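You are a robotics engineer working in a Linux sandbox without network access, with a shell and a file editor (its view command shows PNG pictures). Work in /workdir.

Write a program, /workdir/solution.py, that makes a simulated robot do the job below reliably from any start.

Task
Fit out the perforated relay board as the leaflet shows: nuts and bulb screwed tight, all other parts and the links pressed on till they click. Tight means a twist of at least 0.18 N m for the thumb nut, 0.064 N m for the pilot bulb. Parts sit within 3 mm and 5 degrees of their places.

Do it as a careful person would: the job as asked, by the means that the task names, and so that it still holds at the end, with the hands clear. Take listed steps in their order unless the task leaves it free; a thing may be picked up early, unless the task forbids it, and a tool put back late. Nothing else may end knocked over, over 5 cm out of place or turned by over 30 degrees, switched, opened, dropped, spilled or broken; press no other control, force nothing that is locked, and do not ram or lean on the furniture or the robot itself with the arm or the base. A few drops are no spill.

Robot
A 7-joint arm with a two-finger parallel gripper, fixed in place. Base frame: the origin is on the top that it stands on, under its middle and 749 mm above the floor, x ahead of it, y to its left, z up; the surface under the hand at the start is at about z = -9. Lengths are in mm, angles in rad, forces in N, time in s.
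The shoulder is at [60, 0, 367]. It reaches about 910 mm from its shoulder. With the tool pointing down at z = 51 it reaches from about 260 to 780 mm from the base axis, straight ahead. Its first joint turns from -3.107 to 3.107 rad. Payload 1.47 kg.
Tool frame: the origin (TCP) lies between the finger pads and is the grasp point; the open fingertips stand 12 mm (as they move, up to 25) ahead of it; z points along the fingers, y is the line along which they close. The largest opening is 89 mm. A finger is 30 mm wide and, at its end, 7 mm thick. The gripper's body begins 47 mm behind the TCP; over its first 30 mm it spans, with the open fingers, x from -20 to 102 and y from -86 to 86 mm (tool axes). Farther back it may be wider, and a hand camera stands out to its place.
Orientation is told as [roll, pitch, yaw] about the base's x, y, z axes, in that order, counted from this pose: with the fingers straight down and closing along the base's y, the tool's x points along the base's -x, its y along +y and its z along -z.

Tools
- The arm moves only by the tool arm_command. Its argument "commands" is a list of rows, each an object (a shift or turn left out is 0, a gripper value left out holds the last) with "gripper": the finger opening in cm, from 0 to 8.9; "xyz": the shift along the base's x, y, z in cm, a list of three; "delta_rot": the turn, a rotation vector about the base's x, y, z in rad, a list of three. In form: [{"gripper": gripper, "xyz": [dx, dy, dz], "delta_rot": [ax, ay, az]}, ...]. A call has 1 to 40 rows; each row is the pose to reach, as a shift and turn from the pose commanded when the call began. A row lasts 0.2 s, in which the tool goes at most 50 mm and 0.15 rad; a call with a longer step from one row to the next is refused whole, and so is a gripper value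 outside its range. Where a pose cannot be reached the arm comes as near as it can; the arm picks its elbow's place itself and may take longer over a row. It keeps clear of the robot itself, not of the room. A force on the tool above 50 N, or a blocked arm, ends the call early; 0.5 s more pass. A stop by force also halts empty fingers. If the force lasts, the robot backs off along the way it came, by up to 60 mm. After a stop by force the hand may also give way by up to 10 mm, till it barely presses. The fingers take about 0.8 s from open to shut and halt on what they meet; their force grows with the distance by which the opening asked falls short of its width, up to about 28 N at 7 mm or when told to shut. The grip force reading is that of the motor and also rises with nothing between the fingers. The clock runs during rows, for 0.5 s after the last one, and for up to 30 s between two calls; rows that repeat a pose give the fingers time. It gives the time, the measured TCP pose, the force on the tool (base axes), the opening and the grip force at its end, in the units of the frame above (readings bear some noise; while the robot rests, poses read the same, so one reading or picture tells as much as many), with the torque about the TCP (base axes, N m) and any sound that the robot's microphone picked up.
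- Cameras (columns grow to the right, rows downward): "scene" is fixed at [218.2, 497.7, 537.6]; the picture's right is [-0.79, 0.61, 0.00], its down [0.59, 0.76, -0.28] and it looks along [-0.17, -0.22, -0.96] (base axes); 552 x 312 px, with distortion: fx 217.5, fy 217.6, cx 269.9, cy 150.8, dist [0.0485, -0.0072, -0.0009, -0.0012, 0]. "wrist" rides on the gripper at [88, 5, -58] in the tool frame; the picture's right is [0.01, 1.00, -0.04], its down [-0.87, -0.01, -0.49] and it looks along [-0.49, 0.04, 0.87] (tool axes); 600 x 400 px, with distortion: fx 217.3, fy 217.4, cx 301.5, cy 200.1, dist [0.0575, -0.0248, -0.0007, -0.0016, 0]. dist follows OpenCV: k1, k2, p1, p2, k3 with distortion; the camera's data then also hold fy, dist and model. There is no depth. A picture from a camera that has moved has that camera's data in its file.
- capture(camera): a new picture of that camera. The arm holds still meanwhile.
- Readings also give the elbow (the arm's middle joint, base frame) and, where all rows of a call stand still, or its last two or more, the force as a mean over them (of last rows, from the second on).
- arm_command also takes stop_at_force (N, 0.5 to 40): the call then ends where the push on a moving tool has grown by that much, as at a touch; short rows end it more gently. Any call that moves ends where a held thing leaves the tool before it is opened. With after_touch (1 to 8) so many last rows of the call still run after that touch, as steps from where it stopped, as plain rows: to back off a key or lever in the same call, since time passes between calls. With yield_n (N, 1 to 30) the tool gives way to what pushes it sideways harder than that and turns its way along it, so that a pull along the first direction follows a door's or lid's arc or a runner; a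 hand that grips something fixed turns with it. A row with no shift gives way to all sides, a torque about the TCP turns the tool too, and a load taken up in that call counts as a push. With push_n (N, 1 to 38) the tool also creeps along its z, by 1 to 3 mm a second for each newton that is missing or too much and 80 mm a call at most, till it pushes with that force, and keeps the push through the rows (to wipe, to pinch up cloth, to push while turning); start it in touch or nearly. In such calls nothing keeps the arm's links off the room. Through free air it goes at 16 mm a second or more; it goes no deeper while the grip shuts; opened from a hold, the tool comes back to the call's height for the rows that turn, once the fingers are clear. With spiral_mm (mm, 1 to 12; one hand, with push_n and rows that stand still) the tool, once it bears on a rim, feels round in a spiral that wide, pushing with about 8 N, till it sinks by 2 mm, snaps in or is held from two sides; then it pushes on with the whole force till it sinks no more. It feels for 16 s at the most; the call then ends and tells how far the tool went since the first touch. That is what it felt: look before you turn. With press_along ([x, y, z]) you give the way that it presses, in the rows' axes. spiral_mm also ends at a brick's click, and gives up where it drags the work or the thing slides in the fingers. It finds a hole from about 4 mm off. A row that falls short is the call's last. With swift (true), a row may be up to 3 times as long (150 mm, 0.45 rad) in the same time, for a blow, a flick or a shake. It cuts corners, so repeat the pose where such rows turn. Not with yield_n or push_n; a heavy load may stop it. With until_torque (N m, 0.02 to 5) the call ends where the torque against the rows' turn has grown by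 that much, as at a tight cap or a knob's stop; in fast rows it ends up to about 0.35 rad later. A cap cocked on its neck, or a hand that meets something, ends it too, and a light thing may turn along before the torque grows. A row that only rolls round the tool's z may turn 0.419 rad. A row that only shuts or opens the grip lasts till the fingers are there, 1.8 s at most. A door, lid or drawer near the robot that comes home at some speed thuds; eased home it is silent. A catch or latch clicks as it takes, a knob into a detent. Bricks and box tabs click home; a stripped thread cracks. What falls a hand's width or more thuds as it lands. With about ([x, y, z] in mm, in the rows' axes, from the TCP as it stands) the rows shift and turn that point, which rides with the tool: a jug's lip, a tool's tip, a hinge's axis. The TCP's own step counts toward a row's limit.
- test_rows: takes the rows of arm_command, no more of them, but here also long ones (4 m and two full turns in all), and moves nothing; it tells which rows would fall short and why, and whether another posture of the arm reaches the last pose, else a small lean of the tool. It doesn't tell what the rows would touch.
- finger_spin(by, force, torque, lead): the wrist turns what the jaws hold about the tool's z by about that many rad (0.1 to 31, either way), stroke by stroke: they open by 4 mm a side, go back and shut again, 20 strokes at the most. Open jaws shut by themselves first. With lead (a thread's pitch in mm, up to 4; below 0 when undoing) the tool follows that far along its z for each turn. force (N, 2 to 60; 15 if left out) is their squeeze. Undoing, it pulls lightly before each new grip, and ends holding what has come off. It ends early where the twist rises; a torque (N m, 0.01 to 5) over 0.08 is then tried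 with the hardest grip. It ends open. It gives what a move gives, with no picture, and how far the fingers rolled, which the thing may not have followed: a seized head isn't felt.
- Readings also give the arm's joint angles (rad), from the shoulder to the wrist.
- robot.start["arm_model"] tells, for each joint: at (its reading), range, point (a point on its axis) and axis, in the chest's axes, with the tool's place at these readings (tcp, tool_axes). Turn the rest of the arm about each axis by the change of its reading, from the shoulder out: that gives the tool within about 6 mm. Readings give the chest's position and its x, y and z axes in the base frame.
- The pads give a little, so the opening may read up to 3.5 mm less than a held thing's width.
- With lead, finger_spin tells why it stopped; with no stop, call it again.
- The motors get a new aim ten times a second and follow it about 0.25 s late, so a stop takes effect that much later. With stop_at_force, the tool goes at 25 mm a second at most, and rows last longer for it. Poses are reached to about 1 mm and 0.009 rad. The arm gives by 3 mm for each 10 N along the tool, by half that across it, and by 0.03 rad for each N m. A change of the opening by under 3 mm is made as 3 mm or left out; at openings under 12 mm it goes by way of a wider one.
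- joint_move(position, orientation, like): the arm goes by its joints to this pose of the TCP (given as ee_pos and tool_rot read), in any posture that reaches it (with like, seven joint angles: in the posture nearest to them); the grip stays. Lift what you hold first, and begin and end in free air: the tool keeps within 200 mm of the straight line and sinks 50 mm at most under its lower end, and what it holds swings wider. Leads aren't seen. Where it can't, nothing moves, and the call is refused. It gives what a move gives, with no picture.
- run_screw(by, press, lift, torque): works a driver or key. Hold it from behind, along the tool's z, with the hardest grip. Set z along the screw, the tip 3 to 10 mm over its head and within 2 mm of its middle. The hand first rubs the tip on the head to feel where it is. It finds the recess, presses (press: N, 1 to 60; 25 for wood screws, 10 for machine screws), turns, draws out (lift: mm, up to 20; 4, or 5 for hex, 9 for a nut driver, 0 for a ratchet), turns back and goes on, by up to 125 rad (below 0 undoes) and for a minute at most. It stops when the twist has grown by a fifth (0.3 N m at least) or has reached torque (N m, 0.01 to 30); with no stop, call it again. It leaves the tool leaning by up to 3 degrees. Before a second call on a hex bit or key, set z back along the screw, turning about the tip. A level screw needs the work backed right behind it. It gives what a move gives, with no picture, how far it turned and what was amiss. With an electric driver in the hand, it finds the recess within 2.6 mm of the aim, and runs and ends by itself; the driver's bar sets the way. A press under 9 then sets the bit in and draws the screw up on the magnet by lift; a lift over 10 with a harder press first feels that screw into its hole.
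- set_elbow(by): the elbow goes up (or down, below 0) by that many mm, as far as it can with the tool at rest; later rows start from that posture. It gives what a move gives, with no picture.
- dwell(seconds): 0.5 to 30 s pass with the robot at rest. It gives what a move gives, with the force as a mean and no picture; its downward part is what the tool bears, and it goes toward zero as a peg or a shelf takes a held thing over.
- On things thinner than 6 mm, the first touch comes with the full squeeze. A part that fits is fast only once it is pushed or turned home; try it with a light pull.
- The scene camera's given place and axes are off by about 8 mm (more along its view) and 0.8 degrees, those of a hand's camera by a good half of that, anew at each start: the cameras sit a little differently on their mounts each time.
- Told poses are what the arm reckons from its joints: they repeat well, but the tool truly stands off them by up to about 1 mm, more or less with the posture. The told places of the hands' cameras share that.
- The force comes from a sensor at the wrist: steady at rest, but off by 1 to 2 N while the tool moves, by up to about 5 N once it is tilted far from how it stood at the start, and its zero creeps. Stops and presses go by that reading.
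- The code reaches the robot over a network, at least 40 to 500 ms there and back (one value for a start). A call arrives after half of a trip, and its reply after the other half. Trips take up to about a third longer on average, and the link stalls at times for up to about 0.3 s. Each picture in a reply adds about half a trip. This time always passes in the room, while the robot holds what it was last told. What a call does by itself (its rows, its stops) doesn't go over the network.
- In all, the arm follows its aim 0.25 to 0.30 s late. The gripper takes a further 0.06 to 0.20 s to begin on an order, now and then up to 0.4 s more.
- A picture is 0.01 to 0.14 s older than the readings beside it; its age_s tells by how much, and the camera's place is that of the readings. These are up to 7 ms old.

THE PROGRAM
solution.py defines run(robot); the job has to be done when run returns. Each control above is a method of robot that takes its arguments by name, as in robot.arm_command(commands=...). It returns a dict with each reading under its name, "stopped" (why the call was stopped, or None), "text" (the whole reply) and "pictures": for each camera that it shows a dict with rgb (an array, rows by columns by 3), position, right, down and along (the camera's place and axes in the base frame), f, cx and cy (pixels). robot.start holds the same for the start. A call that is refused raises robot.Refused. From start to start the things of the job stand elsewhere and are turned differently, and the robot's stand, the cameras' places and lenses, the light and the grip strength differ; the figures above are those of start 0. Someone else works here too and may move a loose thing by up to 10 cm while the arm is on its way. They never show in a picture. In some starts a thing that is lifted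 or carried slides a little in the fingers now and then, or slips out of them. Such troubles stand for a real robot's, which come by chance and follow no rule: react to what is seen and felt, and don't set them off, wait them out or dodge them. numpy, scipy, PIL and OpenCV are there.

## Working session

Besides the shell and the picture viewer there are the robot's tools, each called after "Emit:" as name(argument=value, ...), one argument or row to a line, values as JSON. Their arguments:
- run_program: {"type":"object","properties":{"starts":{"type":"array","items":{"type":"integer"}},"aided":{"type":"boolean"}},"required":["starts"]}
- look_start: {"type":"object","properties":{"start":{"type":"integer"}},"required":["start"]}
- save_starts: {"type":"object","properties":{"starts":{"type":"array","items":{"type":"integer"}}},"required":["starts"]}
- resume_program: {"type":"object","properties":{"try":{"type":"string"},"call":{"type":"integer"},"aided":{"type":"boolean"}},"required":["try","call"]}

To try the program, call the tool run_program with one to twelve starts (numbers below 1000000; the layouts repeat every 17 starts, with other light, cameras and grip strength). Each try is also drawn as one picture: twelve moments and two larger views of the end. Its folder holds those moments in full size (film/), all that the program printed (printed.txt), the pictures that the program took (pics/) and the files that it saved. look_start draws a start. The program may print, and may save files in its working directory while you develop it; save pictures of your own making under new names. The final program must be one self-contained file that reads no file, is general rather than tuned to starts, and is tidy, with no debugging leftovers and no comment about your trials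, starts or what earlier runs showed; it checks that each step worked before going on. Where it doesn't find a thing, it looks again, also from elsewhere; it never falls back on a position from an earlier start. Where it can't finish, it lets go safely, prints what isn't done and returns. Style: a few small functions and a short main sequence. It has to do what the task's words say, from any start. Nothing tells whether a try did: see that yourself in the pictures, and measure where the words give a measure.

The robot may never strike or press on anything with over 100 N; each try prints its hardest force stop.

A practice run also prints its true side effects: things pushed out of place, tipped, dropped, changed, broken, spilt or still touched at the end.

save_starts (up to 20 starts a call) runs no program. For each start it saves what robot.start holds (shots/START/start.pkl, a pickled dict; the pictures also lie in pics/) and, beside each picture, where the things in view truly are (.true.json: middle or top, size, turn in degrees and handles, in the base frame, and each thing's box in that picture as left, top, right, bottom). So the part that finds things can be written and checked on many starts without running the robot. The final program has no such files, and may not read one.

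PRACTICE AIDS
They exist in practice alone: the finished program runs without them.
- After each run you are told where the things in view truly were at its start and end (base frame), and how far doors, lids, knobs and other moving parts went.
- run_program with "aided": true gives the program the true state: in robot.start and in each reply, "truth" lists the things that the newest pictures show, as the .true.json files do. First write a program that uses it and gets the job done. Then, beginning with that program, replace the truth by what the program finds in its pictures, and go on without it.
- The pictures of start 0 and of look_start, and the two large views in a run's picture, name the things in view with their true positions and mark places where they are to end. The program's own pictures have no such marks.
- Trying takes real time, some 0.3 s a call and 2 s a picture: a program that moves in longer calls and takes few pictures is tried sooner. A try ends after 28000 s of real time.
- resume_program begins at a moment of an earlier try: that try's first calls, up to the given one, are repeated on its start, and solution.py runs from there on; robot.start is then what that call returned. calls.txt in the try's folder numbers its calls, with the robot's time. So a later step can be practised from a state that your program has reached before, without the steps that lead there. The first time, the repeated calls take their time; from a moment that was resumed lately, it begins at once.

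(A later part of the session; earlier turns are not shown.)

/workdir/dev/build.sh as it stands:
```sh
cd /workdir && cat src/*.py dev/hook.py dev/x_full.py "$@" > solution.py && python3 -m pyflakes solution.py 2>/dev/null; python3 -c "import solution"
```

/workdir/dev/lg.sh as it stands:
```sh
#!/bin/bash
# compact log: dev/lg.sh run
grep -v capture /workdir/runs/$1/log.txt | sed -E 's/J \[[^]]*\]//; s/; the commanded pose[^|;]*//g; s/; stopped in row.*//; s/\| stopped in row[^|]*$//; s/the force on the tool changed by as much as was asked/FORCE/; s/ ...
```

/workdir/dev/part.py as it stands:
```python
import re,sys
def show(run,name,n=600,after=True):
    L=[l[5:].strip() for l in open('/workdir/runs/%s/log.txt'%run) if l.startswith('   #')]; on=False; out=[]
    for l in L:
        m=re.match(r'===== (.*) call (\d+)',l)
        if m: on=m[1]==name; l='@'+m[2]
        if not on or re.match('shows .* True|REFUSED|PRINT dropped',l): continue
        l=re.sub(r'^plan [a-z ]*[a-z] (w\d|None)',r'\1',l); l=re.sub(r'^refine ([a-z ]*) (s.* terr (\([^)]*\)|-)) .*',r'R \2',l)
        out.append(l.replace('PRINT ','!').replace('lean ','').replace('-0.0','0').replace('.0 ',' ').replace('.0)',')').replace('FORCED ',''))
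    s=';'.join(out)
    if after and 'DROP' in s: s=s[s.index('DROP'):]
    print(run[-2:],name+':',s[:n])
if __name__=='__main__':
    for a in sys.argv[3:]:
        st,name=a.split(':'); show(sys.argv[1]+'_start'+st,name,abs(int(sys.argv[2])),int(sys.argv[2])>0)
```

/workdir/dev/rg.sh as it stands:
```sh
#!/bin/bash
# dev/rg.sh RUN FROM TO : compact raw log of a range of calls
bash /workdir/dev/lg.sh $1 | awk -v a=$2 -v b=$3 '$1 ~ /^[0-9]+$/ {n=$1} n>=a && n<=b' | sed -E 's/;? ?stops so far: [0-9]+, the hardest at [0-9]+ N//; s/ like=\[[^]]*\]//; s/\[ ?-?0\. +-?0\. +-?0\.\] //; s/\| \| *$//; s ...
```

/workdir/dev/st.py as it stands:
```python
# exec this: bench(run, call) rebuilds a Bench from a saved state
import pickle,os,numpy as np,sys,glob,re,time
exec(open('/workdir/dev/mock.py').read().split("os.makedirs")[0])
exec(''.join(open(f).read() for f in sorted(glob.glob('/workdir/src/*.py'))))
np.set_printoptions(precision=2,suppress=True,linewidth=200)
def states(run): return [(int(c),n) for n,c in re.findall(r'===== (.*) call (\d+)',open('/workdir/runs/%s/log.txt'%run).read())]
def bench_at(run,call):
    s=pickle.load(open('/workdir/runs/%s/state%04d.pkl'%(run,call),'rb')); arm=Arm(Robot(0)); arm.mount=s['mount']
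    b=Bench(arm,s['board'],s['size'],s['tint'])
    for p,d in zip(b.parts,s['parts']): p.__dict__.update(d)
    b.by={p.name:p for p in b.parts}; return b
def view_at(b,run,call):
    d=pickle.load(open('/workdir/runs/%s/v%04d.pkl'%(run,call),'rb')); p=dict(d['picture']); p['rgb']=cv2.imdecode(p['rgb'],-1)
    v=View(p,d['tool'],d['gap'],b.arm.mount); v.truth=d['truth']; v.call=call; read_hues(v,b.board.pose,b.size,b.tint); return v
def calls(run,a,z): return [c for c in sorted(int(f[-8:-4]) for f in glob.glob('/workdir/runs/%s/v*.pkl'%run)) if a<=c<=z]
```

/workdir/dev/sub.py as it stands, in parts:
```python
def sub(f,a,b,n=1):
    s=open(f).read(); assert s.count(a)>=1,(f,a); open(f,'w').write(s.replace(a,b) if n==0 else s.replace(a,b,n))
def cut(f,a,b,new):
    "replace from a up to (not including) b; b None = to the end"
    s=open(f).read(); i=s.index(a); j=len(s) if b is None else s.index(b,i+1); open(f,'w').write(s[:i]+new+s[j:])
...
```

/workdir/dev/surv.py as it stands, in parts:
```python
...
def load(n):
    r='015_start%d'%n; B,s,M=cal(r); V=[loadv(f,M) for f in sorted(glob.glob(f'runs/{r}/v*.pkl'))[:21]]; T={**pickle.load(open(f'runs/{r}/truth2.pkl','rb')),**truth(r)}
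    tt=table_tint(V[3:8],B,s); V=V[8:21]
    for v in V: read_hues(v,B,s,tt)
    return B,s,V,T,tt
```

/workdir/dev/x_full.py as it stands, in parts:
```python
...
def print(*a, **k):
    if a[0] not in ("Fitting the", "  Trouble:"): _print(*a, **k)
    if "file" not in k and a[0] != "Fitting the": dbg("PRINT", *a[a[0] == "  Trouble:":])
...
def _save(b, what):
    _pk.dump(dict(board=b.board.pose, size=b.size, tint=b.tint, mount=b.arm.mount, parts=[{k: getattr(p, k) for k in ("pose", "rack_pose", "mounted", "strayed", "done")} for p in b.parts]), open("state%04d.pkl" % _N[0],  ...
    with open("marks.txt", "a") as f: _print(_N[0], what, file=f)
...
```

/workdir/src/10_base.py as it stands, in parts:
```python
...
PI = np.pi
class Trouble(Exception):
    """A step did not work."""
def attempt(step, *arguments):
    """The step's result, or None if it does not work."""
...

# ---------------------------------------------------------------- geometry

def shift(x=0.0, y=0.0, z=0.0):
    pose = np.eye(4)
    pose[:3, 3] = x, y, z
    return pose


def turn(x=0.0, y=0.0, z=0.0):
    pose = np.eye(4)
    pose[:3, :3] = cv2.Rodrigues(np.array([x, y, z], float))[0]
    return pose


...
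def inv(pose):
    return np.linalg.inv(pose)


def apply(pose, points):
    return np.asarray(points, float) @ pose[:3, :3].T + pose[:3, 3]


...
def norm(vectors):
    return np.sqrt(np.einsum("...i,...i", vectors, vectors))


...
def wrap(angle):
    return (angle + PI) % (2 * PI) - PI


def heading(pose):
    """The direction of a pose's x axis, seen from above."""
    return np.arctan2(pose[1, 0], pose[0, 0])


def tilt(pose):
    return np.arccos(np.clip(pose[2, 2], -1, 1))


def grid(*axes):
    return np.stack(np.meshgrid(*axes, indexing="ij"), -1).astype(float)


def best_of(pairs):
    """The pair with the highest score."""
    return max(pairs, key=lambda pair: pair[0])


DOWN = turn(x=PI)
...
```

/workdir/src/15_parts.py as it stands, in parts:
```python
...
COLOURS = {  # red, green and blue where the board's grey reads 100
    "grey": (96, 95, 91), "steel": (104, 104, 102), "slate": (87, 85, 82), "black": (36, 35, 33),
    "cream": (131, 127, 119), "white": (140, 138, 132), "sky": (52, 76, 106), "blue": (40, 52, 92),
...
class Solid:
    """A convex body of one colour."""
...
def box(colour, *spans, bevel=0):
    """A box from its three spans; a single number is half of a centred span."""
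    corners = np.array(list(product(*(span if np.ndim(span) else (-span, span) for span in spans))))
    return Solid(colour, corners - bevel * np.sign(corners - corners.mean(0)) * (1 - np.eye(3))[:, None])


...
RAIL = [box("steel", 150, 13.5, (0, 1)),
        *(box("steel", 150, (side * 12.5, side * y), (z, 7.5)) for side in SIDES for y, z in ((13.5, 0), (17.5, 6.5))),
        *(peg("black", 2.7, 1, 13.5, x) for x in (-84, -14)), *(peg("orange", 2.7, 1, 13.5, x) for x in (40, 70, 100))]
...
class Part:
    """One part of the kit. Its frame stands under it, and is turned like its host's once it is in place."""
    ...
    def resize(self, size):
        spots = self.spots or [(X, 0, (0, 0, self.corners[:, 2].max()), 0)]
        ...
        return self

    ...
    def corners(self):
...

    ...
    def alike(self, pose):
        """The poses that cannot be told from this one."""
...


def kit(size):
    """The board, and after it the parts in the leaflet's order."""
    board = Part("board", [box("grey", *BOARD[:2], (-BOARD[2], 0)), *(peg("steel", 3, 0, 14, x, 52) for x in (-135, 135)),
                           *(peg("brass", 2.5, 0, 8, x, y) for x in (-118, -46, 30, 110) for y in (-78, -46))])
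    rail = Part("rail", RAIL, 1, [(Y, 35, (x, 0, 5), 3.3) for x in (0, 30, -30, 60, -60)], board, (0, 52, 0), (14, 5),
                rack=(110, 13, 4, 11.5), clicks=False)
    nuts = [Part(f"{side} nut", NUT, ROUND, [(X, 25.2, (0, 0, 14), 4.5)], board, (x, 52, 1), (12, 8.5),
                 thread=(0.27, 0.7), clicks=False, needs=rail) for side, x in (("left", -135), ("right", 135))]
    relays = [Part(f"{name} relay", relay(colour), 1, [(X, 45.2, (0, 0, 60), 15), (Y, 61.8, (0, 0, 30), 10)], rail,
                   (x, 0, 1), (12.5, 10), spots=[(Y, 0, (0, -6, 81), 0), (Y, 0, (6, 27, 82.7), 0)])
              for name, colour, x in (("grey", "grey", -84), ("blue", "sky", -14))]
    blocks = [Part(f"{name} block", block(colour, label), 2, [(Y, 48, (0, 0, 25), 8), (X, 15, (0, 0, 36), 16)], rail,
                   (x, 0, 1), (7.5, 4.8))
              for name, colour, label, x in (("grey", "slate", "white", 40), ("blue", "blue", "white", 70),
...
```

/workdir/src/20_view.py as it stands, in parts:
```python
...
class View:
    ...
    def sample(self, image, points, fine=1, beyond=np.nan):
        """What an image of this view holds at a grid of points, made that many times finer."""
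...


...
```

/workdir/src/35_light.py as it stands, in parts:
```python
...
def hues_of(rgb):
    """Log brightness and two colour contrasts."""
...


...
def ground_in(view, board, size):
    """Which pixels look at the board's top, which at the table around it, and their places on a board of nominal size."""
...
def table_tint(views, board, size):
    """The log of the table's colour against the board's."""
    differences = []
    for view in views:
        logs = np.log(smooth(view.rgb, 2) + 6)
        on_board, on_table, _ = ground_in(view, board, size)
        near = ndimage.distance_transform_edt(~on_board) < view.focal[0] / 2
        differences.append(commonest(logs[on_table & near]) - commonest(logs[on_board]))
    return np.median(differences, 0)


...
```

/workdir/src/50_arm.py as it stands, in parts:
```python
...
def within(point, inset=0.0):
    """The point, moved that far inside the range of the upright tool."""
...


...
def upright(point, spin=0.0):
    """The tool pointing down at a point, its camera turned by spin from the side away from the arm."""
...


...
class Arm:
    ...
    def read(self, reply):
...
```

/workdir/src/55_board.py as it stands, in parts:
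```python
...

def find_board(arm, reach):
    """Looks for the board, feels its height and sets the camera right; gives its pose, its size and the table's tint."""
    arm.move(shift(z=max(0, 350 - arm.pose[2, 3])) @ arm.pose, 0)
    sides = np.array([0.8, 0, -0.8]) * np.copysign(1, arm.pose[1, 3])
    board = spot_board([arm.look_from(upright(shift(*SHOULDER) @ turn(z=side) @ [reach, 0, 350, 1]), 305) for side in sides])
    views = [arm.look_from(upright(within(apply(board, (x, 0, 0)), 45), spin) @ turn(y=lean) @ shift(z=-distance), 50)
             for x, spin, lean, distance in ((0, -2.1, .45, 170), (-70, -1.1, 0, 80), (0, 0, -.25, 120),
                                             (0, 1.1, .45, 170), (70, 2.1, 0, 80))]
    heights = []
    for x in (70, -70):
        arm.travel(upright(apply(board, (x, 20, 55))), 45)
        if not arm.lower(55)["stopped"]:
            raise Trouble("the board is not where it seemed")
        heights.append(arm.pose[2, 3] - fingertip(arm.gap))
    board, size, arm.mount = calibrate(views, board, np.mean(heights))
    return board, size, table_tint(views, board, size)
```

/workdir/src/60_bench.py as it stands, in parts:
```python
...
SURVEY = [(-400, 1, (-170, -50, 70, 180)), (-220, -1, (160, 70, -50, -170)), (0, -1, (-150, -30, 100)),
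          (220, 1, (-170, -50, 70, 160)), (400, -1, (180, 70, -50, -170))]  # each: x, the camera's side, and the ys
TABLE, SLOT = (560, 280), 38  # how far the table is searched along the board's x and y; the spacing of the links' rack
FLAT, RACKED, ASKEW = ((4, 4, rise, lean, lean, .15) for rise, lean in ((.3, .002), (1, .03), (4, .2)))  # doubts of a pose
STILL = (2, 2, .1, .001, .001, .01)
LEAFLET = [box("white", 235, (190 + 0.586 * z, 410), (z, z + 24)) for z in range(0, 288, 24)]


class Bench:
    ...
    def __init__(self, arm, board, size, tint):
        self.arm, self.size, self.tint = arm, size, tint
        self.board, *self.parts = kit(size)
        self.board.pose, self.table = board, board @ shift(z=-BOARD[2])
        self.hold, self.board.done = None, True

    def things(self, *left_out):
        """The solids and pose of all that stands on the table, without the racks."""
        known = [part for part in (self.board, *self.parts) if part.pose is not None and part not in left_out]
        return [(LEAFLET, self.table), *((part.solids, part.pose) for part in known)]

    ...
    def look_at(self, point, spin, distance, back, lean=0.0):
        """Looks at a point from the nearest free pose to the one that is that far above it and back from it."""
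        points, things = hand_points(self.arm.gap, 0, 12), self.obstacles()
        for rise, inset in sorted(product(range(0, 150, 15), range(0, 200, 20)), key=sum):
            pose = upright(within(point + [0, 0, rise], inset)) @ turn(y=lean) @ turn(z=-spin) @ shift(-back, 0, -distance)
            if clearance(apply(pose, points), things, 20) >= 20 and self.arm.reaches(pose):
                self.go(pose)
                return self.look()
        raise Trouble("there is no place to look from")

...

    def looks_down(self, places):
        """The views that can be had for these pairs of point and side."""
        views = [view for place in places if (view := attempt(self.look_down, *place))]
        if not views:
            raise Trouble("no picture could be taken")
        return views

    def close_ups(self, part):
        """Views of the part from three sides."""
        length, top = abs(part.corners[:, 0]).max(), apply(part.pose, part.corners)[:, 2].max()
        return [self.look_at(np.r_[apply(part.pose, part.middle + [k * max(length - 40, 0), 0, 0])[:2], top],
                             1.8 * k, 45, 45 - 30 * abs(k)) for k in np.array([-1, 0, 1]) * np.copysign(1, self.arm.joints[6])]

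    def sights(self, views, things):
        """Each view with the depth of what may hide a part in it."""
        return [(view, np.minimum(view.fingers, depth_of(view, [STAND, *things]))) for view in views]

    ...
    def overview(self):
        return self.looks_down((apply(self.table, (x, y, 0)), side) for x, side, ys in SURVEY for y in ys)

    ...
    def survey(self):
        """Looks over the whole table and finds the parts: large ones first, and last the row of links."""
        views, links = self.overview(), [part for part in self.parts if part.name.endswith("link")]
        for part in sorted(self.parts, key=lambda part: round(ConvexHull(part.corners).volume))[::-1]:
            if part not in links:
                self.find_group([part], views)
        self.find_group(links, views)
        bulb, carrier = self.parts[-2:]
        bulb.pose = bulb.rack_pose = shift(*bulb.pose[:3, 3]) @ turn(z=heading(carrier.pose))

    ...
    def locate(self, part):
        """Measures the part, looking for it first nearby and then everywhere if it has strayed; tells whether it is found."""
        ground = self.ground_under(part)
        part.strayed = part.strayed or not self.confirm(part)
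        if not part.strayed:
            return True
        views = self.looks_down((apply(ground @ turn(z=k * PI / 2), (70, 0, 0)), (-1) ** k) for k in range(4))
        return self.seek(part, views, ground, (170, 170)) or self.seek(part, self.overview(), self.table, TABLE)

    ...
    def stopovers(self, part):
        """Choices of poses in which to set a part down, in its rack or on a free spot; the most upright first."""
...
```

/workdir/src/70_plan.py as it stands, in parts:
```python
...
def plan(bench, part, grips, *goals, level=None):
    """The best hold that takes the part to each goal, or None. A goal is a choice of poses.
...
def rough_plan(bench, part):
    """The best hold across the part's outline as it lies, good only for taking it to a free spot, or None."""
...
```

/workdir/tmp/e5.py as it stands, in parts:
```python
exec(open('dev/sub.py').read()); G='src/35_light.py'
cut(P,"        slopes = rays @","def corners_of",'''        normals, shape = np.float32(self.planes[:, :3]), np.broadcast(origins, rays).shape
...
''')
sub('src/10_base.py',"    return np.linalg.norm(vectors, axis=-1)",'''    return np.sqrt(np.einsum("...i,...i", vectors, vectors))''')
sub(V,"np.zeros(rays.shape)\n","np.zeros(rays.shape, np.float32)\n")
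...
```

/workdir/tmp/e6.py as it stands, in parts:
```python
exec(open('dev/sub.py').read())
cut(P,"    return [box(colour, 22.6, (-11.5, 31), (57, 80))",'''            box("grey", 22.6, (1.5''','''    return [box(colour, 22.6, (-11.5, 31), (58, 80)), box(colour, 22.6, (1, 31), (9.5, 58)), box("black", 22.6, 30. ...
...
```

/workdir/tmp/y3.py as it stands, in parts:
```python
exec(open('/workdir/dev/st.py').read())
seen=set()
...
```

View /workdir/tmp/a.png

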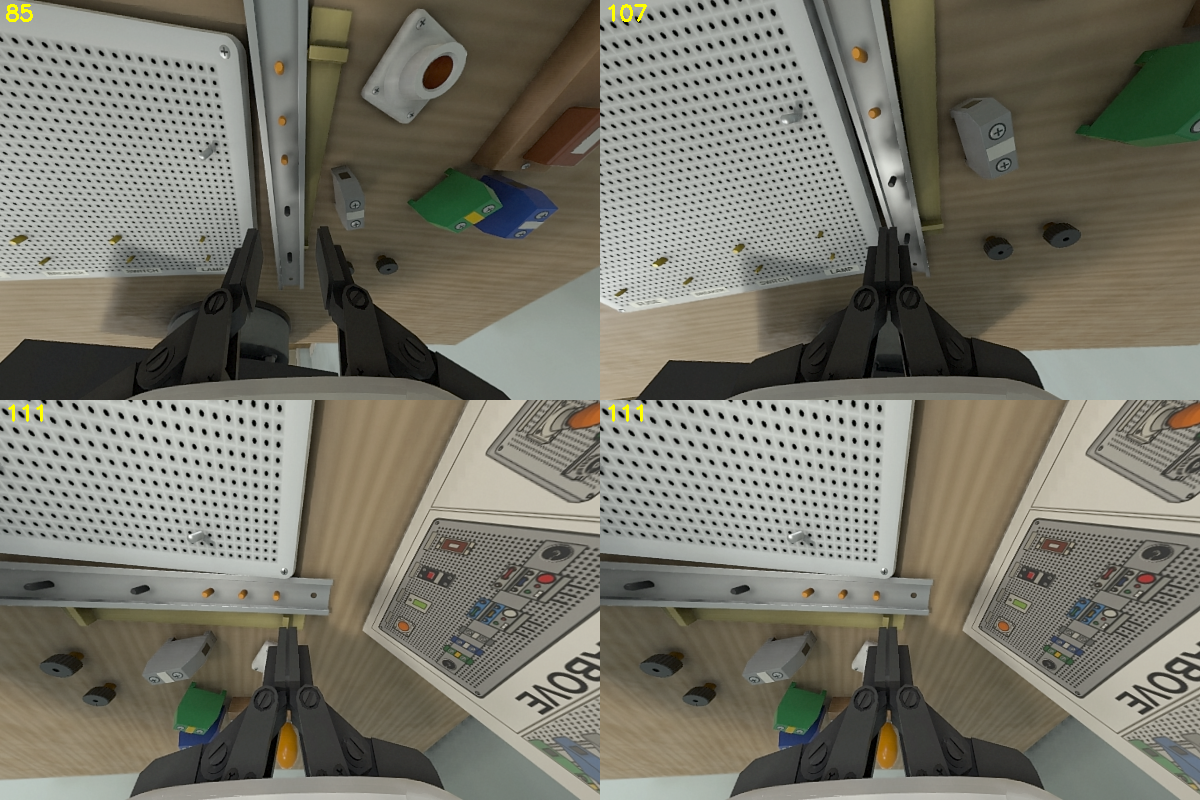

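```bash
cd /workdir && export OMP_NUM_THREADS=1 OPENBLAS_NUM_THREADS=1
cat > tmp/y4.py <<'E'
exec(open('/workdir/dev/st.py').read())
runs=sorted(d.split('/')[-1] for d in glob.glob('/workdir/runs/02[234]_start*')); out={}
for run in runs[int(sys.argv[1])::2]:
    st=sorted(glob.glob('/workdir/runs/%s/state*.pkl'%run))
    if not st: continue
    b=bench_at(run,int(st[0][-8:-4])); vs=[view_at(b,run,c) for c in calls(run,0,200)[8:27]]
    t=[t for v in vs for t in v.truth if 'leaflet' in t['name']]
    near=[v for v in vs if ground_in(v,b.board.pose,b.size)[0].mean()>.08]
    points=apply(b.table,grid(range(-330,331,3),range(140,271,3),[0])[:,:,0])
    maps=np.array([np.where(v.sample(np.float32(np.isinf(v.fingers)),points)[...,None]>.5,v.sample(v.hues,points),np.nan) for v in vs],np.float16)
    out[run]=maps,b.tint,t and (apply(inv(b.table),t[0]['centre']),t[0]['size'],wrap(np.radians(t[0]['yaw'])-heading(b.table))),[apply(inv(b.table),v.pose[:3,3]) for v in vs]
    print(run[9:],'%.2f %.2f'%(b.tint.mean(),table_tint(near,b.board.pose,b.size).mean()),end='; ')
pickle.dump(out,open('/workdir/tmp/leaf%s.pkl'%sys.argv[1],'wb'))
E
(python3 tmp/y4.py 0 > tmp/o0 & python3 tmp/y4.py 1 > tmp/o1; wait); cat tmp/o0 tmp/o1
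cat > tmp/y5.py <<'E'
exec(open('/workdir/dev/st.py').read())
import warnings; warnings.simplefilter('ignore')
D={**pickle.load(open('/workdir/tmp/leaf0.pkl','rb')),**pickle.load(open('/workdir/tmp/leaf1.pkl','rb'))}; ims=[]
for run,(maps,tint,t,cams) in sorted(D.items()):
    w=hues_of(106*np.exp(tint)-6)[1]
    m=np.array([ndimage.median_filter(np.nan_to_num(np.float32(x[...,1]))/w,5) for x in maps]); m=np.sort(m,0)[-2]
    im=cv2.resize(np.uint8(np.clip(m.T[::-1]*200,0,255)),None,fx=1.5,fy=1.5); cv2.putText(im,run[9:],(150,20),0,.5,255,1); ims.append(np.pad(im,2))
ims+=[ims[0]*0]*(-len(ims)%4)
cv2.imwrite('/workdir/tmp/a.png',np.vstack([np.hstack(ims[k:k+4]) for k in range(0,len(ims),4)]))
E
python3 tmp/y5.py
```

```text
68 -0.32 -0.23; 70 0.19 -0.10; 72 -0.06 -0.42; 75 0.03 -0.18; 78 -0.25 -0.19; 83 -0.10 -0.27; 101 -0.31 -0.26; 86 -0.49 -0.57; 88 -0.54 -0.19; 90 -0.27 -0.39; 92 -0.27 -0.28; 97 -0.35 -0.52; 102 -0.49 -0.50; 104 -0.08 -0.18; 106 -0.04 -0.30; 108 -0.01 -0.04; 110 -0.27 -0.38; 69 -0.17 -0.41; 71 -0.70 -0.73; 74 -0.09 -0.20; 76 -0.29 -0.38; 81 -0.15 -0.37; 84 -0.18 -0.41; 85 -0.38 -0.33; 87 -0.09 -0.44; 89 0.10 -0.14; 91 -0.17 -0.41; 98 -0.31 -0.51; 103 -0.52 -0.55; 105 -0.64 -0.61; 107 -0.13 -0.48; 109 -0.08 -0.18; 111 -0.82 -0.67; 
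```

View /workdir/tmp/a.png

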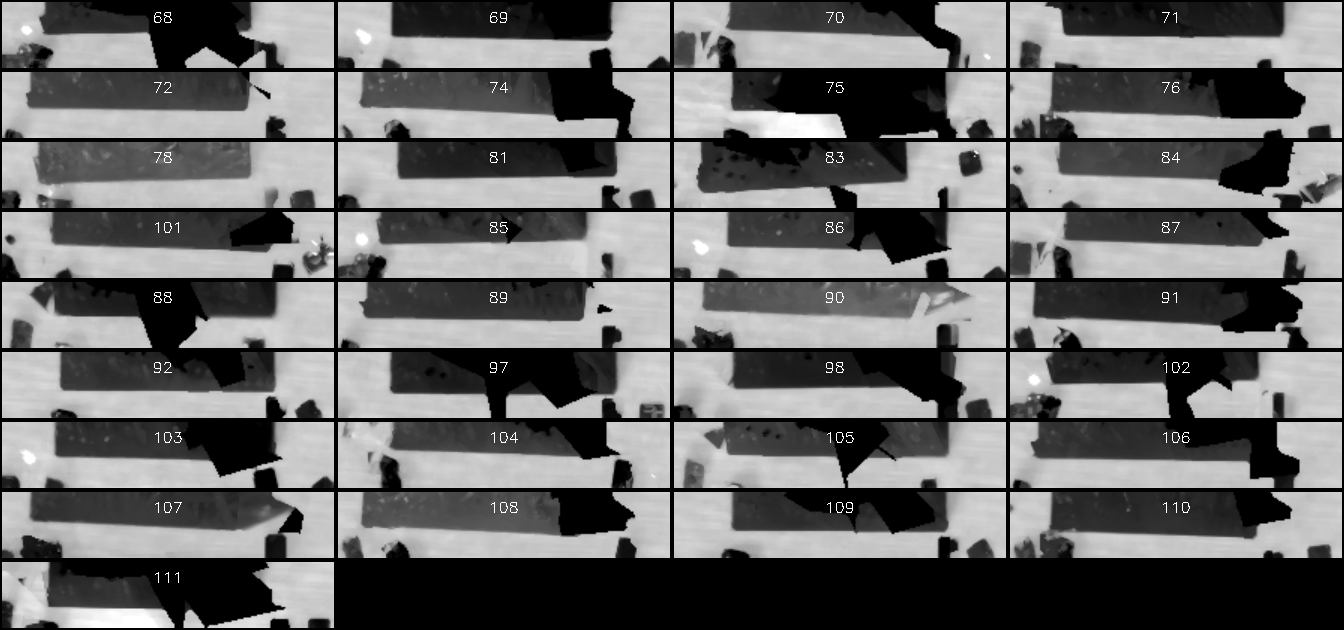

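```bash
cd /workdir && export OMP_NUM_THREADS=1 OPENBLAS_NUM_THREADS=1 && cat dev/sub.py && python3 - <<'E'
exec(open('dev/sub.py').read())
sub('src/55_board.py','''def find_board(arm, reach):''','''def leaflet(left, right, foot=0.0):
    """The room that the leaflet takes up as it leans back from its foot."""
    size = right - left
    return [box("white", (left - 4, right + 4), (foot - 4 + 0.577 * z, foot + 0.47 * size), (z, z + size / 25))
            for z in size * np.arange(0, 0.63, 0.04)]


def find_leaflet(views, table):
    """The leaflet's solids and pose, from the edge along which it meets the table."""
    images = [np.where(np.isinf(view.fingers)[..., None], view.hues / np.float32([3, 1, 1]), np.nan) for view in views]
    xs, ys = np.arange(-330, 331, 3), np.arange(140, 250, 2)

    def contrasts(frame):
        points = apply(frame, grid(xs, ys, [0])[:, :, 0])
        hues = np.array([view.sample(image, points) for view, image in zip(views, images)])
        return hues[:, :, 2:] - hues[:, :, :-2]

    frame = max((table @ turn(z=yaw) for yaw in np.arange(-0.1, 0.1, 0.008)),
                key=lambda frame: norm(np.nansum(contrasts(frame), (0, 1))).max())
    rows = contrasts(frame)
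    foot = norm(np.nansum(rows, (0, 1))).argmax()
    edge = rows[:, :, max(foot - 2, 0):foot + 3].sum(2)
    usual = np.nanmedian(edge[:, abs(xs) < 150], (0, 1))
    sums = np.nansum(np.clip(edge @ usual / (usual @ usual), 0, 1) - 0.4, 0).cumsum() + xs / 1000
    return leaflet(xs[sums[xs < 0].argmin()], xs[xs > 0][sums[xs > 0].argmax()], ys[foot + 1]), frame


def find_board(arm, reach):''')
E
cat > tmp/y6.py <<'E'
exec(open('/workdir/dev/st.py').read())
runs=sorted(d.split('/')[-1] for d in glob.glob('/workdir/runs/02[234]_start*'))
for run in runs[int(sys.argv[1])::2]:
    st=sorted(glob.glob('/workdir/runs/%s/state*.pkl'%run))
    if not st: continue
    b=bench_at(run,int(st[0][-8:-4])); vs=[view_at(b,run,c) for c in calls(run,0,200)[8:27]]
    t=[t for v in vs for t in v.truth if 'leaflet' in t['name']]; t0=time.time()
    s,f=find_leaflet(vs,b.table); c=s[0].corners; e=np.array([c[:,0].min()+4,c[:,0].max()-4,c[:,1].min()+4,0])
    if t: t=t[0]; m=apply(inv(f),t['centre']); print(run[9:],'err',(e-[m[0]-t['size'][0]/2,m[0]+t['size'][0]/2,m[1]-t['size'][1]/2,np.degrees(wrap(np.radians(t['yaw'])-heading(f)))]).round(),end='; ')
    else: print(run[9:],e.round(),end='; ')
print(time.time()-t0)
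E
(python3 tmp/y6.py 0 > tmp/o0 & python3 tmp/y6.py 1 > tmp/o1; wait); cat tmp/o0 tmp/o1 | tr -s ' '
```

```text
def sub(f,a,b,n=1):
    s=open(f).read(); assert s.count(a)>=1,(f,a); open(f,'w').write(s.replace(a,b) if n==0 else s.replace(a,b,n))
def cut(f,a,b,new):
    "replace from a up to (not including) b; b None = to the end"
    s=open(f).read(); i=s.index(a); j=len(s) if b is None else s.index(b,i+1); open(f,'w').write(s[:i]+new+s[j:])
P,A,B,L,W,F,V,M,D=('src/%s.py'%n for n in '15_parts 50_arm 60_bench 70_plan 80_work 37_find 20_view 30_fit 55_board'.split())
68 err [-0. -1. 1. 0.]; 70 [-237. 162. 208. 0.]; 72 err [-5. -0. 1. 0.]; 75 [-216. 216. 192. 0.]; 78 [-252. 174. 194. 0.]; 83 err [-8. -7. 1. 0.]; 101 err [-6. -0. 2. 0.]; 86 [-234. 207. 196. 0.]; 88 [-231. 213. 200. 0.]; 90 [-285. 126. 200. 0.]; 92 err [-3. -0. 2. 0.]; 97 err [-9. 1. 1. -0.]; 102 err [ 1. -3. 1. 0.]; 104 [-231. 162. 208. 0.]; 106 err [-12. -4. 2. 0.]; 108 err [-6. -5. 1. -0.]; 110 [-228. 153. 184. 0.]; 0.2742011547088623
69 [-234. 207. 196. 0.]; 71 [-231. 213. 200. 0.]; 74 err [11. -6. 1. -0.]; 76 err [19. -4. 3. 0.]; 81 err [-2. 1. -1. 0.]; 84 err [-6. -0. 3. 0.]; 85 err [-2. -3. 1. 0.]; 87 err [-9. -2. 0. -0.]; 89 err [-6. -4. 1. 0.]; 91 err [-3. -2. 2. -1.]; 98 err [-4. 2. 0. -0.]; 103 [-237. 207. 196. 0.]; 105 err [-4. -4. 3. 1.]; 107 [-288. 141. 200. 0.]; 109 err [-3. -0. 2. 0.]; 111 err [-8. -1. 1. 0.]; 0.2920076847076416
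```

```bash
cd /workdir && export OMP_NUM_THREADS=1 OPENBLAS_NUM_THREADS=1 && python3 - <<'E'
exec(open('dev/sub.py').read())
sub(D,"(left - 4, right + 4), (foot - 4 +","(left - 8, right + 8), (foot - 5 +")
sub('src/35_light.py','''    """The log of the table's colour against the board's."""''','''    """The log of the table's colour against the board's; its brightness is only half trusted, since both may glare."""''')
sub('src/35_light.py',"    return np.median(differences, 0)\n","    tint = np.median(differences, 0)\n    return tint - 0.55 * (tint.mean() + 0.1)\n")
sub(P,'"slate": (87, 85, 82)','"slate": (74, 72, 70)')
sub(P,'''    rail = Part("rail", RAIL, 1, [(Y, 35, (x, 0, 5), 3.3) for x in (0, 30, -30, 60, -60)], board, (0, 52, 0), (14, 5),
                rack=(110, 13, 4, 11.5), clicks=False)''','''    across = [(Y, 35, (x, 0, 5), 3.3) for x in (0, 30, -30, 60, -60)]
    flanges = [(Y, 5, (x, y, 5), 2.5) for x in (12, -45) for y in (-15, 15)]
    rail = Part("rail", RAIL, 1, across + flanges, board, (0, 52, 0), (14, 5), rack=(110, 13, 4, 11.5), clicks=False)''')
sub(B,'''LEAFLET = [box("white", 235, (190 + 0.586 * z, 410), (z, z + 24)) for z in range(0, 288, 24)]
''','''ASIDE = sorted([(0, 0, z) for z in range(0, 150, 15)]  # where else to look from, the nearest first
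               + [apply(turn(z=k * PI / 4), (r, 0, z)) for r, k, z in product(range(20, 200, 20), range(8), range(0, 150, 30))],
               key=lambda step: norm(step[:2]) + step[2])
''')
sub(B,"(560, 280), 38","(570, 310), 38")
sub(B,"self.hold, self.board.done = None, True","self.hold, self.board.done, self.leaflet = None, True, (leaflet(-280, 225, 185), self.table)")
sub(B,"[(LEAFLET, self.table), *(","[self.leaflet, *(")
sub(B,'''        for rise, inset in sorted(product(range(0, 150, 15), range(0, 200, 20)), key=sum):
            pose = upright(within(point + [0, 0, rise], inset)) @''','''        for step in ASIDE:
            pose = upright(within(within(point) + step)) @''')
cut(B,"    def looks_down(self","    def sights(",'''    def close_ups(self, part):
        """Views of the part from three sides."""
        length, top = max(abs(part.corners[:, 0]).max() - 40, 0), apply(part.pose, part.corners)[:, 2].max()
        return some(self.look_at, [(np.r_[apply(part.pose, part.middle + [k * length, 0, 0])[:2], top], 1.8 * k, 45, 45 - 30 * abs(k))
                                   for k in np.array([-1, 0, 1]) * np.copysign(1, self.arm.joints[6])])

''')
sub(B,"self.looks_down((apply(self.table, (x, y, 0)), side) for x, side, ys in SURVEY for y in ys)","some(self.look_down, [(apply(self.table, (x, y, 0)), side) for x, side, ys in SURVEY for y in ys])")
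sub(B,"self.looks_down((apply(ground @ turn(z=k * PI / 2), (70, 0, 0)), (-1) ** k) for k in range(4))","some(self.look_down, [(apply(ground @ turn(z=k * PI / 2), (70, 0, 0)), (-1) ** k) for k in range(4)])")
sub(B,'''if part.name.endswith("link")]
''','''if part.name.endswith("link")]
        self.leaflet = find_leaflet(views, self.table)
''')
sub('src/10_base.py','''# ---------------------------------------------------------------- geometry''','''def some(step, cases):
    """The step's results for those sets of arguments with which it works."""
    results = [result for arguments in cases if (result := attempt(step, *arguments))]
    if not results:
        raise Trouble("nothing else works either")
    return results


# ---------------------------------------------------------------- geometry''')
sub('dev/x_full.py','dict(board=b.board.pose,','dict(leaflet=([x.corners for x in b.leaflet[0]], b.leaflet[1]), board=b.board.pose,')
sub('dev/st.py',"    b.by={p.name","    if 'leaflet' in s: b.leaflet=[Solid('white',c) for c in s['leaflet'][0]],s['leaflet'][1]\n    else: b.leaflet=leaflet(-227,210,195),b.table\n    b.by={p.name")
E
cat > tmp/y7.py <<'E'
exec(open('/workdir/dev/st.py').read())
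def show(h): print(h and ('w%.0f'%h.width,h.grasp[:3,3].round(),'lean',np.degrees([tilt(t@DOWN) for t in (h.take,*h.puts)]).round(),h.slack))
b=bench_at('024_start105',111); p=b.by['rail']; show(plan(b,p,p.grips,p.alike(p.goal)))
b=bench_at('024_start103',471); p=b.by['red cover']; print(apply(inv(b.table),p.pose[:3,3]),np.degrees(tilt(p.pose))); b.leaflet=leaflet(-237,207,196),b.table
p.pose=shift(*p.pose[:2,3],b.table[2,3]); show(plan(b,p,p.grips,p.alike(p.goal)))
b.go=lambda pose:print(apply(inv(b.table),pose[:3,3]).round(),apply(inv(pose),p.pose[:3,3]).round(),time.time()-t0); b.look=lambda:1; t0=time.time(); b.close_ups(p)
E
python3 tmp/y7.py
```

```text
('w5', array([ 12., -15.,  27.]), 'lean', array([14.,  0.]), 7)
[-257.5   286.53   -0.48] 0.0
None
[-345.  307.   56.] [-55. -71.  57.] 0.03622007369995117
[-375.  263.   56.] [-36. 115.  57.] 0.11219334602355957
[-391.  297.   56.] [127.  42.  57.] 0.16548514366149902
```

```bash
cd /workdir && export OMP_NUM_THREADS=1 OPENBLAS_NUM_THREADS=1 && python3 - <<'E'
exec(open('dev/sub.py').read())
cut(D,"def find_leaflet(","def find_board(",'''def find_leaflet(views, table):
    """The leaflet's solids and pose, from the edges along which its front and its sides meet the table."""
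    def edge(frame, xs, ys):
        points = apply(frame, grid(xs, ys, [0])[:, :, 0])
        hues = np.array([view.sample(image, points) for view, image in zip(views, images)])
        strengths = norm(np.nansum(np.clip(hues[:, :, 4:] - hues[:, :, :-4], -0.15, 0.15), (0, 1)))
        return strengths.max(), ys[strengths.argmax() + 2], frame

    images = [np.where(np.isinf(view.fingers)[..., None], view.hues / np.float32([3, 1, 1]), np.nan) for view in views]
    _, foot, pose = best_of(edge(table @ turn(z=yaw), range(-200, 140, 4), range(150, 240)) for yaw in np.arange(-.1, .1, .008))
    left, right = (edge(pose @ turn(z=-PI / 2), range(-foot - 150, -foot, 3), xs)[1] for xs in (range(-310, -180), range(110, 260)))
    return leaflet(left, right, foot), pose


''')
sub(D,"(left - 8, right + 8), (foot - 5 +","(left - 4, right + 4), (foot - 4 +")
E
(python3 tmp/y6.py 0 > tmp/o0 & python3 tmp/y6.py 1 > tmp/o1; wait); cat tmp/o0 tmp/o1 | tr -s ' '
```

```text
68 err [ 2. -1. 1. 0.]; 70 [-229. 163. 207. 0.]; 72 err [-0. -0. 1. 0.]; 75 [-213. 212. 192. 0.]; 78 [-250. 171. 193. 0.]; 83 err [-0. -2. 0. -0.]; 101 err [ 0. 1. 2. -0.]; 86 [-227. 211. 197. 0.]; 88 [-228. 213. 201. 0.]; 90 [-285. 128. 201. 0.]; 92 err [ 1. -2. 2. 0.]; 97 err [ 1. -1. 1. -0.]; 102 err [-0. -1. 2. 0.]; 104 [-227. 165. 207. 0.]; 106 err [-1. -2. 2. 0.]; 108 err [ 2. -1. 1. -0.]; 110 [-256. 154. 183. 0.]; 0.1871805191040039
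69 [-229. 209. 197. 0.]; 71 [-227. 212. 201. 0.]; 74 err [ 0. -2. 2. -0.]; 76 err [ 0. -1. 2. -0.]; 81 err [0. 1. 0. 0.]; 84 err [-1. -0. 3. 0.]; 85 err [0. 0. 1. 0.]; 87 err [ 0. 0. 1. -0.]; 89 err [ 1. -1. 1. 0.]; 91 err [ 1. -1. 2. -1.]; 98 err [-0. -1. 1. 0.]; 103 [-230. 208. 197. 0.]; 105 err [ 0. -1. 2. 0.]; 107 [-286. 129. 200. 0.]; 109 err [-0. -2. 2. 0.]; 111 err [-1. -1. 1. 0.]; 0.19881582260131836
```

```bash
cd /workdir && export OMP_NUM_THREADS=1 OPENBLAS_NUM_THREADS=1 && cat > tmp/y7.py <<'E'
exec(open('/workdir/dev/st.py').read())
def show(h): print(h and ('w%.0f'%h.width,h.grasp[:3,3].round(),'lean',np.degrees([tilt(t@DOWN) for t in (h.take,*h.puts)]).round(),h.slack),'%.0fs'%(time.time()-t0),end='; ')
b=bench_at('024_start103',471); p=b.by['red cover']; b.leaflet=leaflet(-230,208,197),b.table
for x in (-257.5,-265,-275,-290):
    p.pose=b.table@shift(x,286.5); t0=time.time(); print(x); show(plan(b,p,p.grips,p.alike(p.goal))); show(plan(b,p,p.grips,b.stopovers(p)[0])); show(rough_plan(b,p)); print()
E
python3 tmp/y7.py
```

```text
-257.5
('w17', array([-0., 12., 30.]), 'lean', array([18., 18.]), 7) 3s; ('w17', array([-0., 12., 30.]), 'lean', array([18., 18.]), 7) 7s; ('w17', array([-7.,  1., 31.]), 'lean', array([24., 24.]), 2.5) 10s; 
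-265
('w17', array([-0., 13., 30.]), 'lean', array([12., 12.]), 4.5) 4s; ('w17', array([-0.,  3., 31.]), 'lean', array([18., 18.]), 7) 7s; ('w17', array([-7., -2., 30.]), 'lean', array([18., 18.]), 2.5) 10s; 
-275
('w17', array([-0.,  5., 32.]), 'lean', array([12., 12.]), 7) 2s; ('w17', array([-0.,  5., 30.]), 'lean', array([12., 12.]), 7) 4s; ('w17', array([-9., -2., 30.]), 'lean', array([12., 12.]), 4.5) 6s; 
-290
('w17', array([-0.,  2., 31.]), 'lean', array([6., 6.]), 7) 3s; ('w17', array([-0.,  2., 29.]), 'lean', array([6., 6.]), 7) 3s; ('w17', array([-6., -2., 29.]), 'lean', array([6., 6.]), 7) 4s; 
```

```bash
cd /workdir && python3 dev/part.py 024 -420 "104:blue link" "107:red cover"; grep -n "EVENT" runs/024_start1*/log.txt | sed 's/runs.024_start//; s/.log.txt:[0-9]*: *# EVENT//' | tr '\n' ';'; echo; n=$(grep "EVENT passed" runs/024_start108/log.txt | awk '{print $NF}'); grep "=====" runs/024_start108/log.txt | awk -v n=$n '$NF+0<n && $NF+0>0' | tail -1; bash dev/rg.sh 024_start108 $((n-5)) $((n+2)) 230
```

```text
04 blue link: @566;w15 0 0 o0 s7.0;t 8.3 (0.1 0.3) o1;slide 0 (0.8 -0.6 1 0.6 0);p12/3 0.3 (-0.3 -0.7) o0;seated blue link q0.62 off (-0.2 1.6 4.7) terr (-0.5 -0.7 0.3 0 0);!it is not seen in its place;seated blue relay q0.57 off (-0.2 0.1 0.4) terr (0.2 0.9 0.3 0.7 0);R s0.98 q0.55 d1.3 terr (0.1 0.8 -1.2 0 0)
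07 red cover: @469;w17 0 0 o0 s7.0;t 2.7 (0.3 0.1) o1;slide 0 (-0.8 -0.6 1 0 0);p9/2 2.6 (-0.1 1) o1;spiral OUT 1.8 (0.3 2.9) o1;PRESS_ON red cover;w0 0 0 o0 s7.0;t o1;p17/2 o0;seated red cover q0.53 off (0 3.4 -0.2) terr (-0.5 1.6 -0.1 0 2);!it is not seen in its place;seated blue relay q0.63 off (0 0.5 0) terr (-0.6 0.6 -0.3 0 0);R s0.96 q0.85 d1.5 terr (-0.5 0.2 -0.6 0 0)
102 pop 1016;102 left the tool 1028;104 pop 974;104 left the tool 986;104 pop 992;104 left the tool 1003;104 pop 1010;105 left the tool 91;105 pop 458;106 out of reach 835;106 pop 1029;107 left the tool 962;107 pop 1008;107 left the tool 1046;108 pop 799;108 left the tool 816;108 passed its limit at 67 842;108 left the tool 1008;108 pop 1058;109 pop 973;110 pop 997;111 pop 1554;
   # ===== fuse base call 771
837 n14 [ 0. 0. -14.] saf=4 -> [228.9 -119.0 47.4] [-0.002 -0.101 1.45] F [0.2 -0.2 0.7] [-0.01 0.05 -0.04] g 44.4 0.8 | row 10: FORCE
 # t o1
838 n5 [ 0.1 -0.1 -2. ] -> [229.0 -119.5 46.4] [-0.002 -0.1 1.45] F [0.1 -0.3 3.6] [-0.04 0.08 0.0] g 44.4 0.0 
839 n5 [-0. 0.3 -2. ] -> [229.2 -119.7 45.6] [0.001 -0.105 1.452] F [-1.6 -1.5 10.4] [-0.12 0.07 -0.01] g 45.1 2.6 
840 n5 [-0.5 0.2 -2. ] -> [229.0 -119.4 44.4] [-0.002 -0.104 1.451] F [-2.0 1.9 25.7] [-0.07 0.18 -0.07] g 48.1 10.8 
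841 n5 [-0.4 0.7 -2. ] -> [229.2 -119.2 44.5] [0.0 -0.098 1.447] F [-2.5 -1.0 30.8] [-0.24 0.26 0.16] g 46.6 9.3 
842 n5 [-0.7 -0.1 -2. ] -> [228.3 -117.9 46.2] [-0.002 -0.078 1.445] F [-0.2 0.3 -1.0] [-0.01 0.01 -0.03] g 46.2 0.7 | row 5: the force on the tool passed its limit at 67 N | heard: snap  
 # EVENT passed its limit at 67 842
 # p32/3 o0
843 n4 [ 0. 0. 25.2] -> [228.9 -118.4 71.0] [-0.003 -0.082 1.443] F [0.4 0.3 -0.9] [-0.03 0.09 -0.04] g 44.8 0.2 
844 n1 [ 4.6 -3.8 3.3] -> [233.1 -122.6 74.5] [-0.004 -0.084 1.441] F [0.1 0.0 -0.9] [0.0 0.05 -0.04] g 44.8 0.0 
```

```bash
cd /workdir && python3 dev/part.py 024 -700 "108:fuse base" "104:bulb" "102:bulb" "107:lampholder"; bash dev/rg.sh 024_start108 793 817 200 | grep -v "joint_m"; bash dev/rg.sh 024_start106 834 836 330
```

```text
08 fuse base: @771;w54 6 6 o2 s7.0;t 2 (0 0.2) o1;EVENT pop 799;p13/4 1.7 (0 -0.5) o1;slide 0 (-0.5 -0.2 0.6 0 0);PRESS_ON fuse base;w45 6 6 o2 s7.0;t o1;p39/3 o1;EVENT left the tool 816;PRESS_ON red link;w0 1 1 o8 s4.5;t o1;p40/8 o1;PRESS_ON fuse base;w45 6 6 o2 s7.0;t o1;EVENT passed its limit at 67 842;p32/3 o0;seated fuse base q0.52 off (0.2 0.3 1) terr (0.3 -0.5 0.1 -0.5 0);X q0.73 t0 (-0.1 -0.1 -0.4 -0.1 0)
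04 bulb: @941;w29 0 0 o0 s4.5;t 17 (-0.2 -0.6) o0;slide 0 -;EVENT pop 974;spin 5 it has come of;PRESS_ON lampholder;w44 0 0 o0 s7.0;t o1;EVENT left the tool 986;p17/2 o0;EVENT pop 992;spin 3 it has come of;PRESS_ON lampholder;w44 0 0 o0 s7.0;t o1;EVENT left the tool 1003;p15/3 o0;EVENT pop 1010;spin 3 it has come of;spin 3 the twist at t;seated bulb q0.65 off (-1.1 -0.4 -0.2) terr -;seated fuse base q0.69 off (-0.1 0.8 0.7) terr -;R s0.88 q0.80 d0.6 terr -
02 bulb: @990;w29 5 6 o2 s4.5;t 6.6 (-0.6 -0.2) o0;EVENT pop 1016;spin 13 the twist at t;PRESS_ON lampholder;w44 6 6 o2 s4.5;t o1;p18/3 o0;EVENT left the tool 1028;seated bulb q0.54 off (-1.6 0.2 0.5) terr -;seated fuse base q0.47 off (0.3 0.1 0.3) terr (0.1 -0.1 0.3 0.1 0);R s0.59 q0.85 d0.3 terr (0.4 0.2 -0.1 -0.1 0)
07 lampholder: @907;w27 0 0 o0 s7.0;t 8.2 (-0.1 -0.1) o1;slide 0 (0.6 -0.3 1.1 0 0);t 1.7 (0 0.3) o1;p25/4 -5 (0.2 0.1) o1;slide 0 (0.1 0.3 -6.1 0 0);PRESS_ON lampholder;w46 0 0 o0 s7.0;t o1;EVENT left the tool 962;p26/4 o0;seated lampholder q0.66 off (0.3 -0.1 0.3) terr -;seated lampholder q0.66 off (0.3 -0.1 0.4) terr (-0.8 0.3 0.1 -1.2 0);R s0.91 q0.52 d1.7 terr (-1 -0.3 -0.5 0 0)
793 n2 [ -3.2 2.7 -19.5] saf=10 -> [229.0 -118.5 64.2] [0.004 -0.103 1.452] F [0.0 0.3 -1.4] [-0.03 0.02 -0.04] g 54.4 28.5 
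794 n5 [ 0. 0. -11.] saf=5 -> [229.1 -118.5 53.8] [0.004 -0.103 1.452] F [0.2 0.3 -1.5] [-0.03 0.05 -0.04] g 54.4 27.7 
795 n28 [ 0. 0. -27.8] saf=4 -> [229.2 -118.7 38.6] [0.004 -0.103 1.452] F [-0.3 0.2 0.7] [0.0 0.0 -0.04] g 54.4 27.4 | row 18: FORCE
 # t 2.0 (0.0 0.2) o1
796 n5 [-0.2 0. -2. ] -> [228.9 -118.8 38.4] [-0.007 -0.105 1.447] F [0.0 0.6 11.0] [0.02 0.05 -0.03] g 54.4 28.2 
797 n5 [ 0.1 0.2 -2. ] -> [228.6 -118.8 37.2] [-0.003 -0.106 1.447] F [-0.4 1.2 11.7] [-0.17 -0.25 0.02] g 54.4 27.6 | | heard: snap
798 n2 [-0.3 -0.3 2.1] -> [228.6 -118.8 37.2] [-0.003 -0.106 1.449] F [-3.0 3.2 11.9] [0.12 0.07 -0.03] g 54.4 27.6 
799 n3 [-0.6 0.6 2. ] -> [228.6 -118.6 38.9] [-0.002 -0.105 1.449] F [1.7 -1.0 -1.8] [-0.05 -0.03 -0.03] g 54.4 28.1 | | heard: pop
 # EVENT pop 799
800 n2 [ 0.3 -0.3 -0.7] -> [228.5 -118.6 38.3] [0.0 -0.106 1.449] F [1.4 -0.9 0.0] [0.01 -0.01 -0.03] g 54.4 27.5 
 # p13/4 1.7 (0.0 -0.5) o1
 # slide 0.0 (-0.5 -0.2 0.6 -0.0 0.0)
802 n1 [-0. 0. -0.] g5.91 -> [228.6 -118.6 38.2] [0.0 -0.106 1.449] F [0.2 0.0 -1.0] [0.02 0.05 -0.04] g 59.2 0.1 
803 n5 [ 0. 0. 32.9] -> [228.0 -118.1 70.8] [0.0 -0.104 1.447] F [-0.2 0.3 -1.0] [-0.04 0.0 -0.04] g 59.2 0.1 
 # PRESS_ON fuse base
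 # plan fuse base w45 lean 6 6 o2 s7.0
804 n1 [ 1.8 -1.6 9.8] -> [229.9 -120.0 80.8] [0.0 -0.104 1.447] F [-0.1 0.1 -1.1] [0.01 0.0 -0.04] g 59.2 0.1 
806 n2 [-0.4 0.3 -2.1] g4.47 saf=10 -> [229.1 -119.5 78.8] [0.0 -0.106 1.447] F [0.2 0.1 -0.7] [0.0 0.06 -0.04] g 45.1 0.0 
807 n9 [ 0. 0. -24.2] saf=5 -> [228.9 -118.8 54.9] [0.0 -0.106 1.449] F [0.1 -0.1 -0.8] [0.03 0.04 -0.04] g 44.8 0.0 
808 n14 [ 0. 0. -14.] saf=4 -> [229.0 -119.7 47.1] [0.0 -0.104 1.449] F [0.3 -0.1 0.9] [-0.01 0.05 -0.04] g 45.1 0.6 | row 11: FORCE
 # t o1
809 n5 [ 0. 0.6 -2. ] -> [229.1 -119.8 46.0] [-0.002 -0.099 1.449] F [-0.3 -3.0 4.5] [-0.12 0.07 0.01] g 45.1 0.5 
810 n5 [-0.2 0.1 -2. ] -> [229.2 -119.6 45.5] [0.0 -0.097 1.447] F [-0.7 -1.3 16.8] [-0.1 0.15 0.05] g 44.8 4.1 
811 n5 [-0.3 0.2 -2. ] [ 0.01 -0. 0. ] -> [228.7 -119.6 45.6] [-0.004 -0.101 1.448] F [-1.5 -0.7 28.1] [-0.18 0.17 0.01] g 43.3 6.7 
812 n5 [-0.1 0.4 -2. ] -> [228.7 -119.7 45.5] [-0.004 -0.103 1.452] F [-1.8 -0.6 38.2] [-0.24 0.22 -0.07] g 44.0 9.7 
813 n4 [ 0.3 -1.9 4.9] [-0.01 -0. -0. ] -> [228.8 -119.7 46.0] [-0.002 -0.098 1.452] F [-0.6 1.1 15.5] [-0.05 0.15 -0.07] g 42.9 3.2 
814 n3 [-0.1 0.2 2. ] -> [228.6 -119.6 46.0] [-0.002 -0.099 1.452] F [0.4 0.6 8.5] [-0.03 0.14 -0.04] g 42.5 2.1 
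815 n3 [0.1 0.1 2. ] -> [228.8 -119.3 47.5] [-0.002 -0.101 1.45] F [-0.1 -0.1 1.4] [-0.1 0.09 -0.03] g 42.2 0.6 
 # p39/3 o1
816 n4 [ 0. 0. 25.2] -> [228.8 -119.8 60.4] [-0.002 -0.103 1.452] F [0.2 -0.3 -0.9] [0.05 0.05 -0.05] g 44.4 0.0 | row 3: the held thing left the tool
 # EVENT left the tool 816
 # PRESS_ON red link
 # plan red link w0 lean 1 1 o8 s4.5
817 n3 [10.8 -9.5 71. ] -> [238.7 -129.1 131.2] [-0.002 -0.101 1.451] F [0.1 -0.1 -1.1] [0.02 0.04 -0.04] g 44.4 0.2 
834 n2 [ 0. 0. -17.] saf=10 -> [247.5 -5.0 73.3] [0.003 0.209 0.174] F [-0.1 0.0 0.2] [-0.02 -0.09 -0.02] g 33.3 28.6 
835 n5 [ 0. 0. -11.] saf=5 -> [247.5 -5.8 68.8] [0.003 0.209 0.174] F [-0.1 0.2 0.1] [-0.05 -0.08 -0.01] g 33.3 27.7 | | out of reach, approached as far as the arm can: row 2 (row 2: joint 7 at its end (1 is at the shoulder); short by 3.0 mm and 0.0 rad)
 # EVENT out of reach 835
836 n29 [ 0. 0. -28.] saf=4 -> [247.7 -5.6 47.2] [0.003 0.209 0.174] F [-0.7 -0.4 3.6] [0.01 -0.06 -0.03] g 33.3 28.1 | row 25: FORCE
 # t 2.0 (0.3 0.1) o1
```

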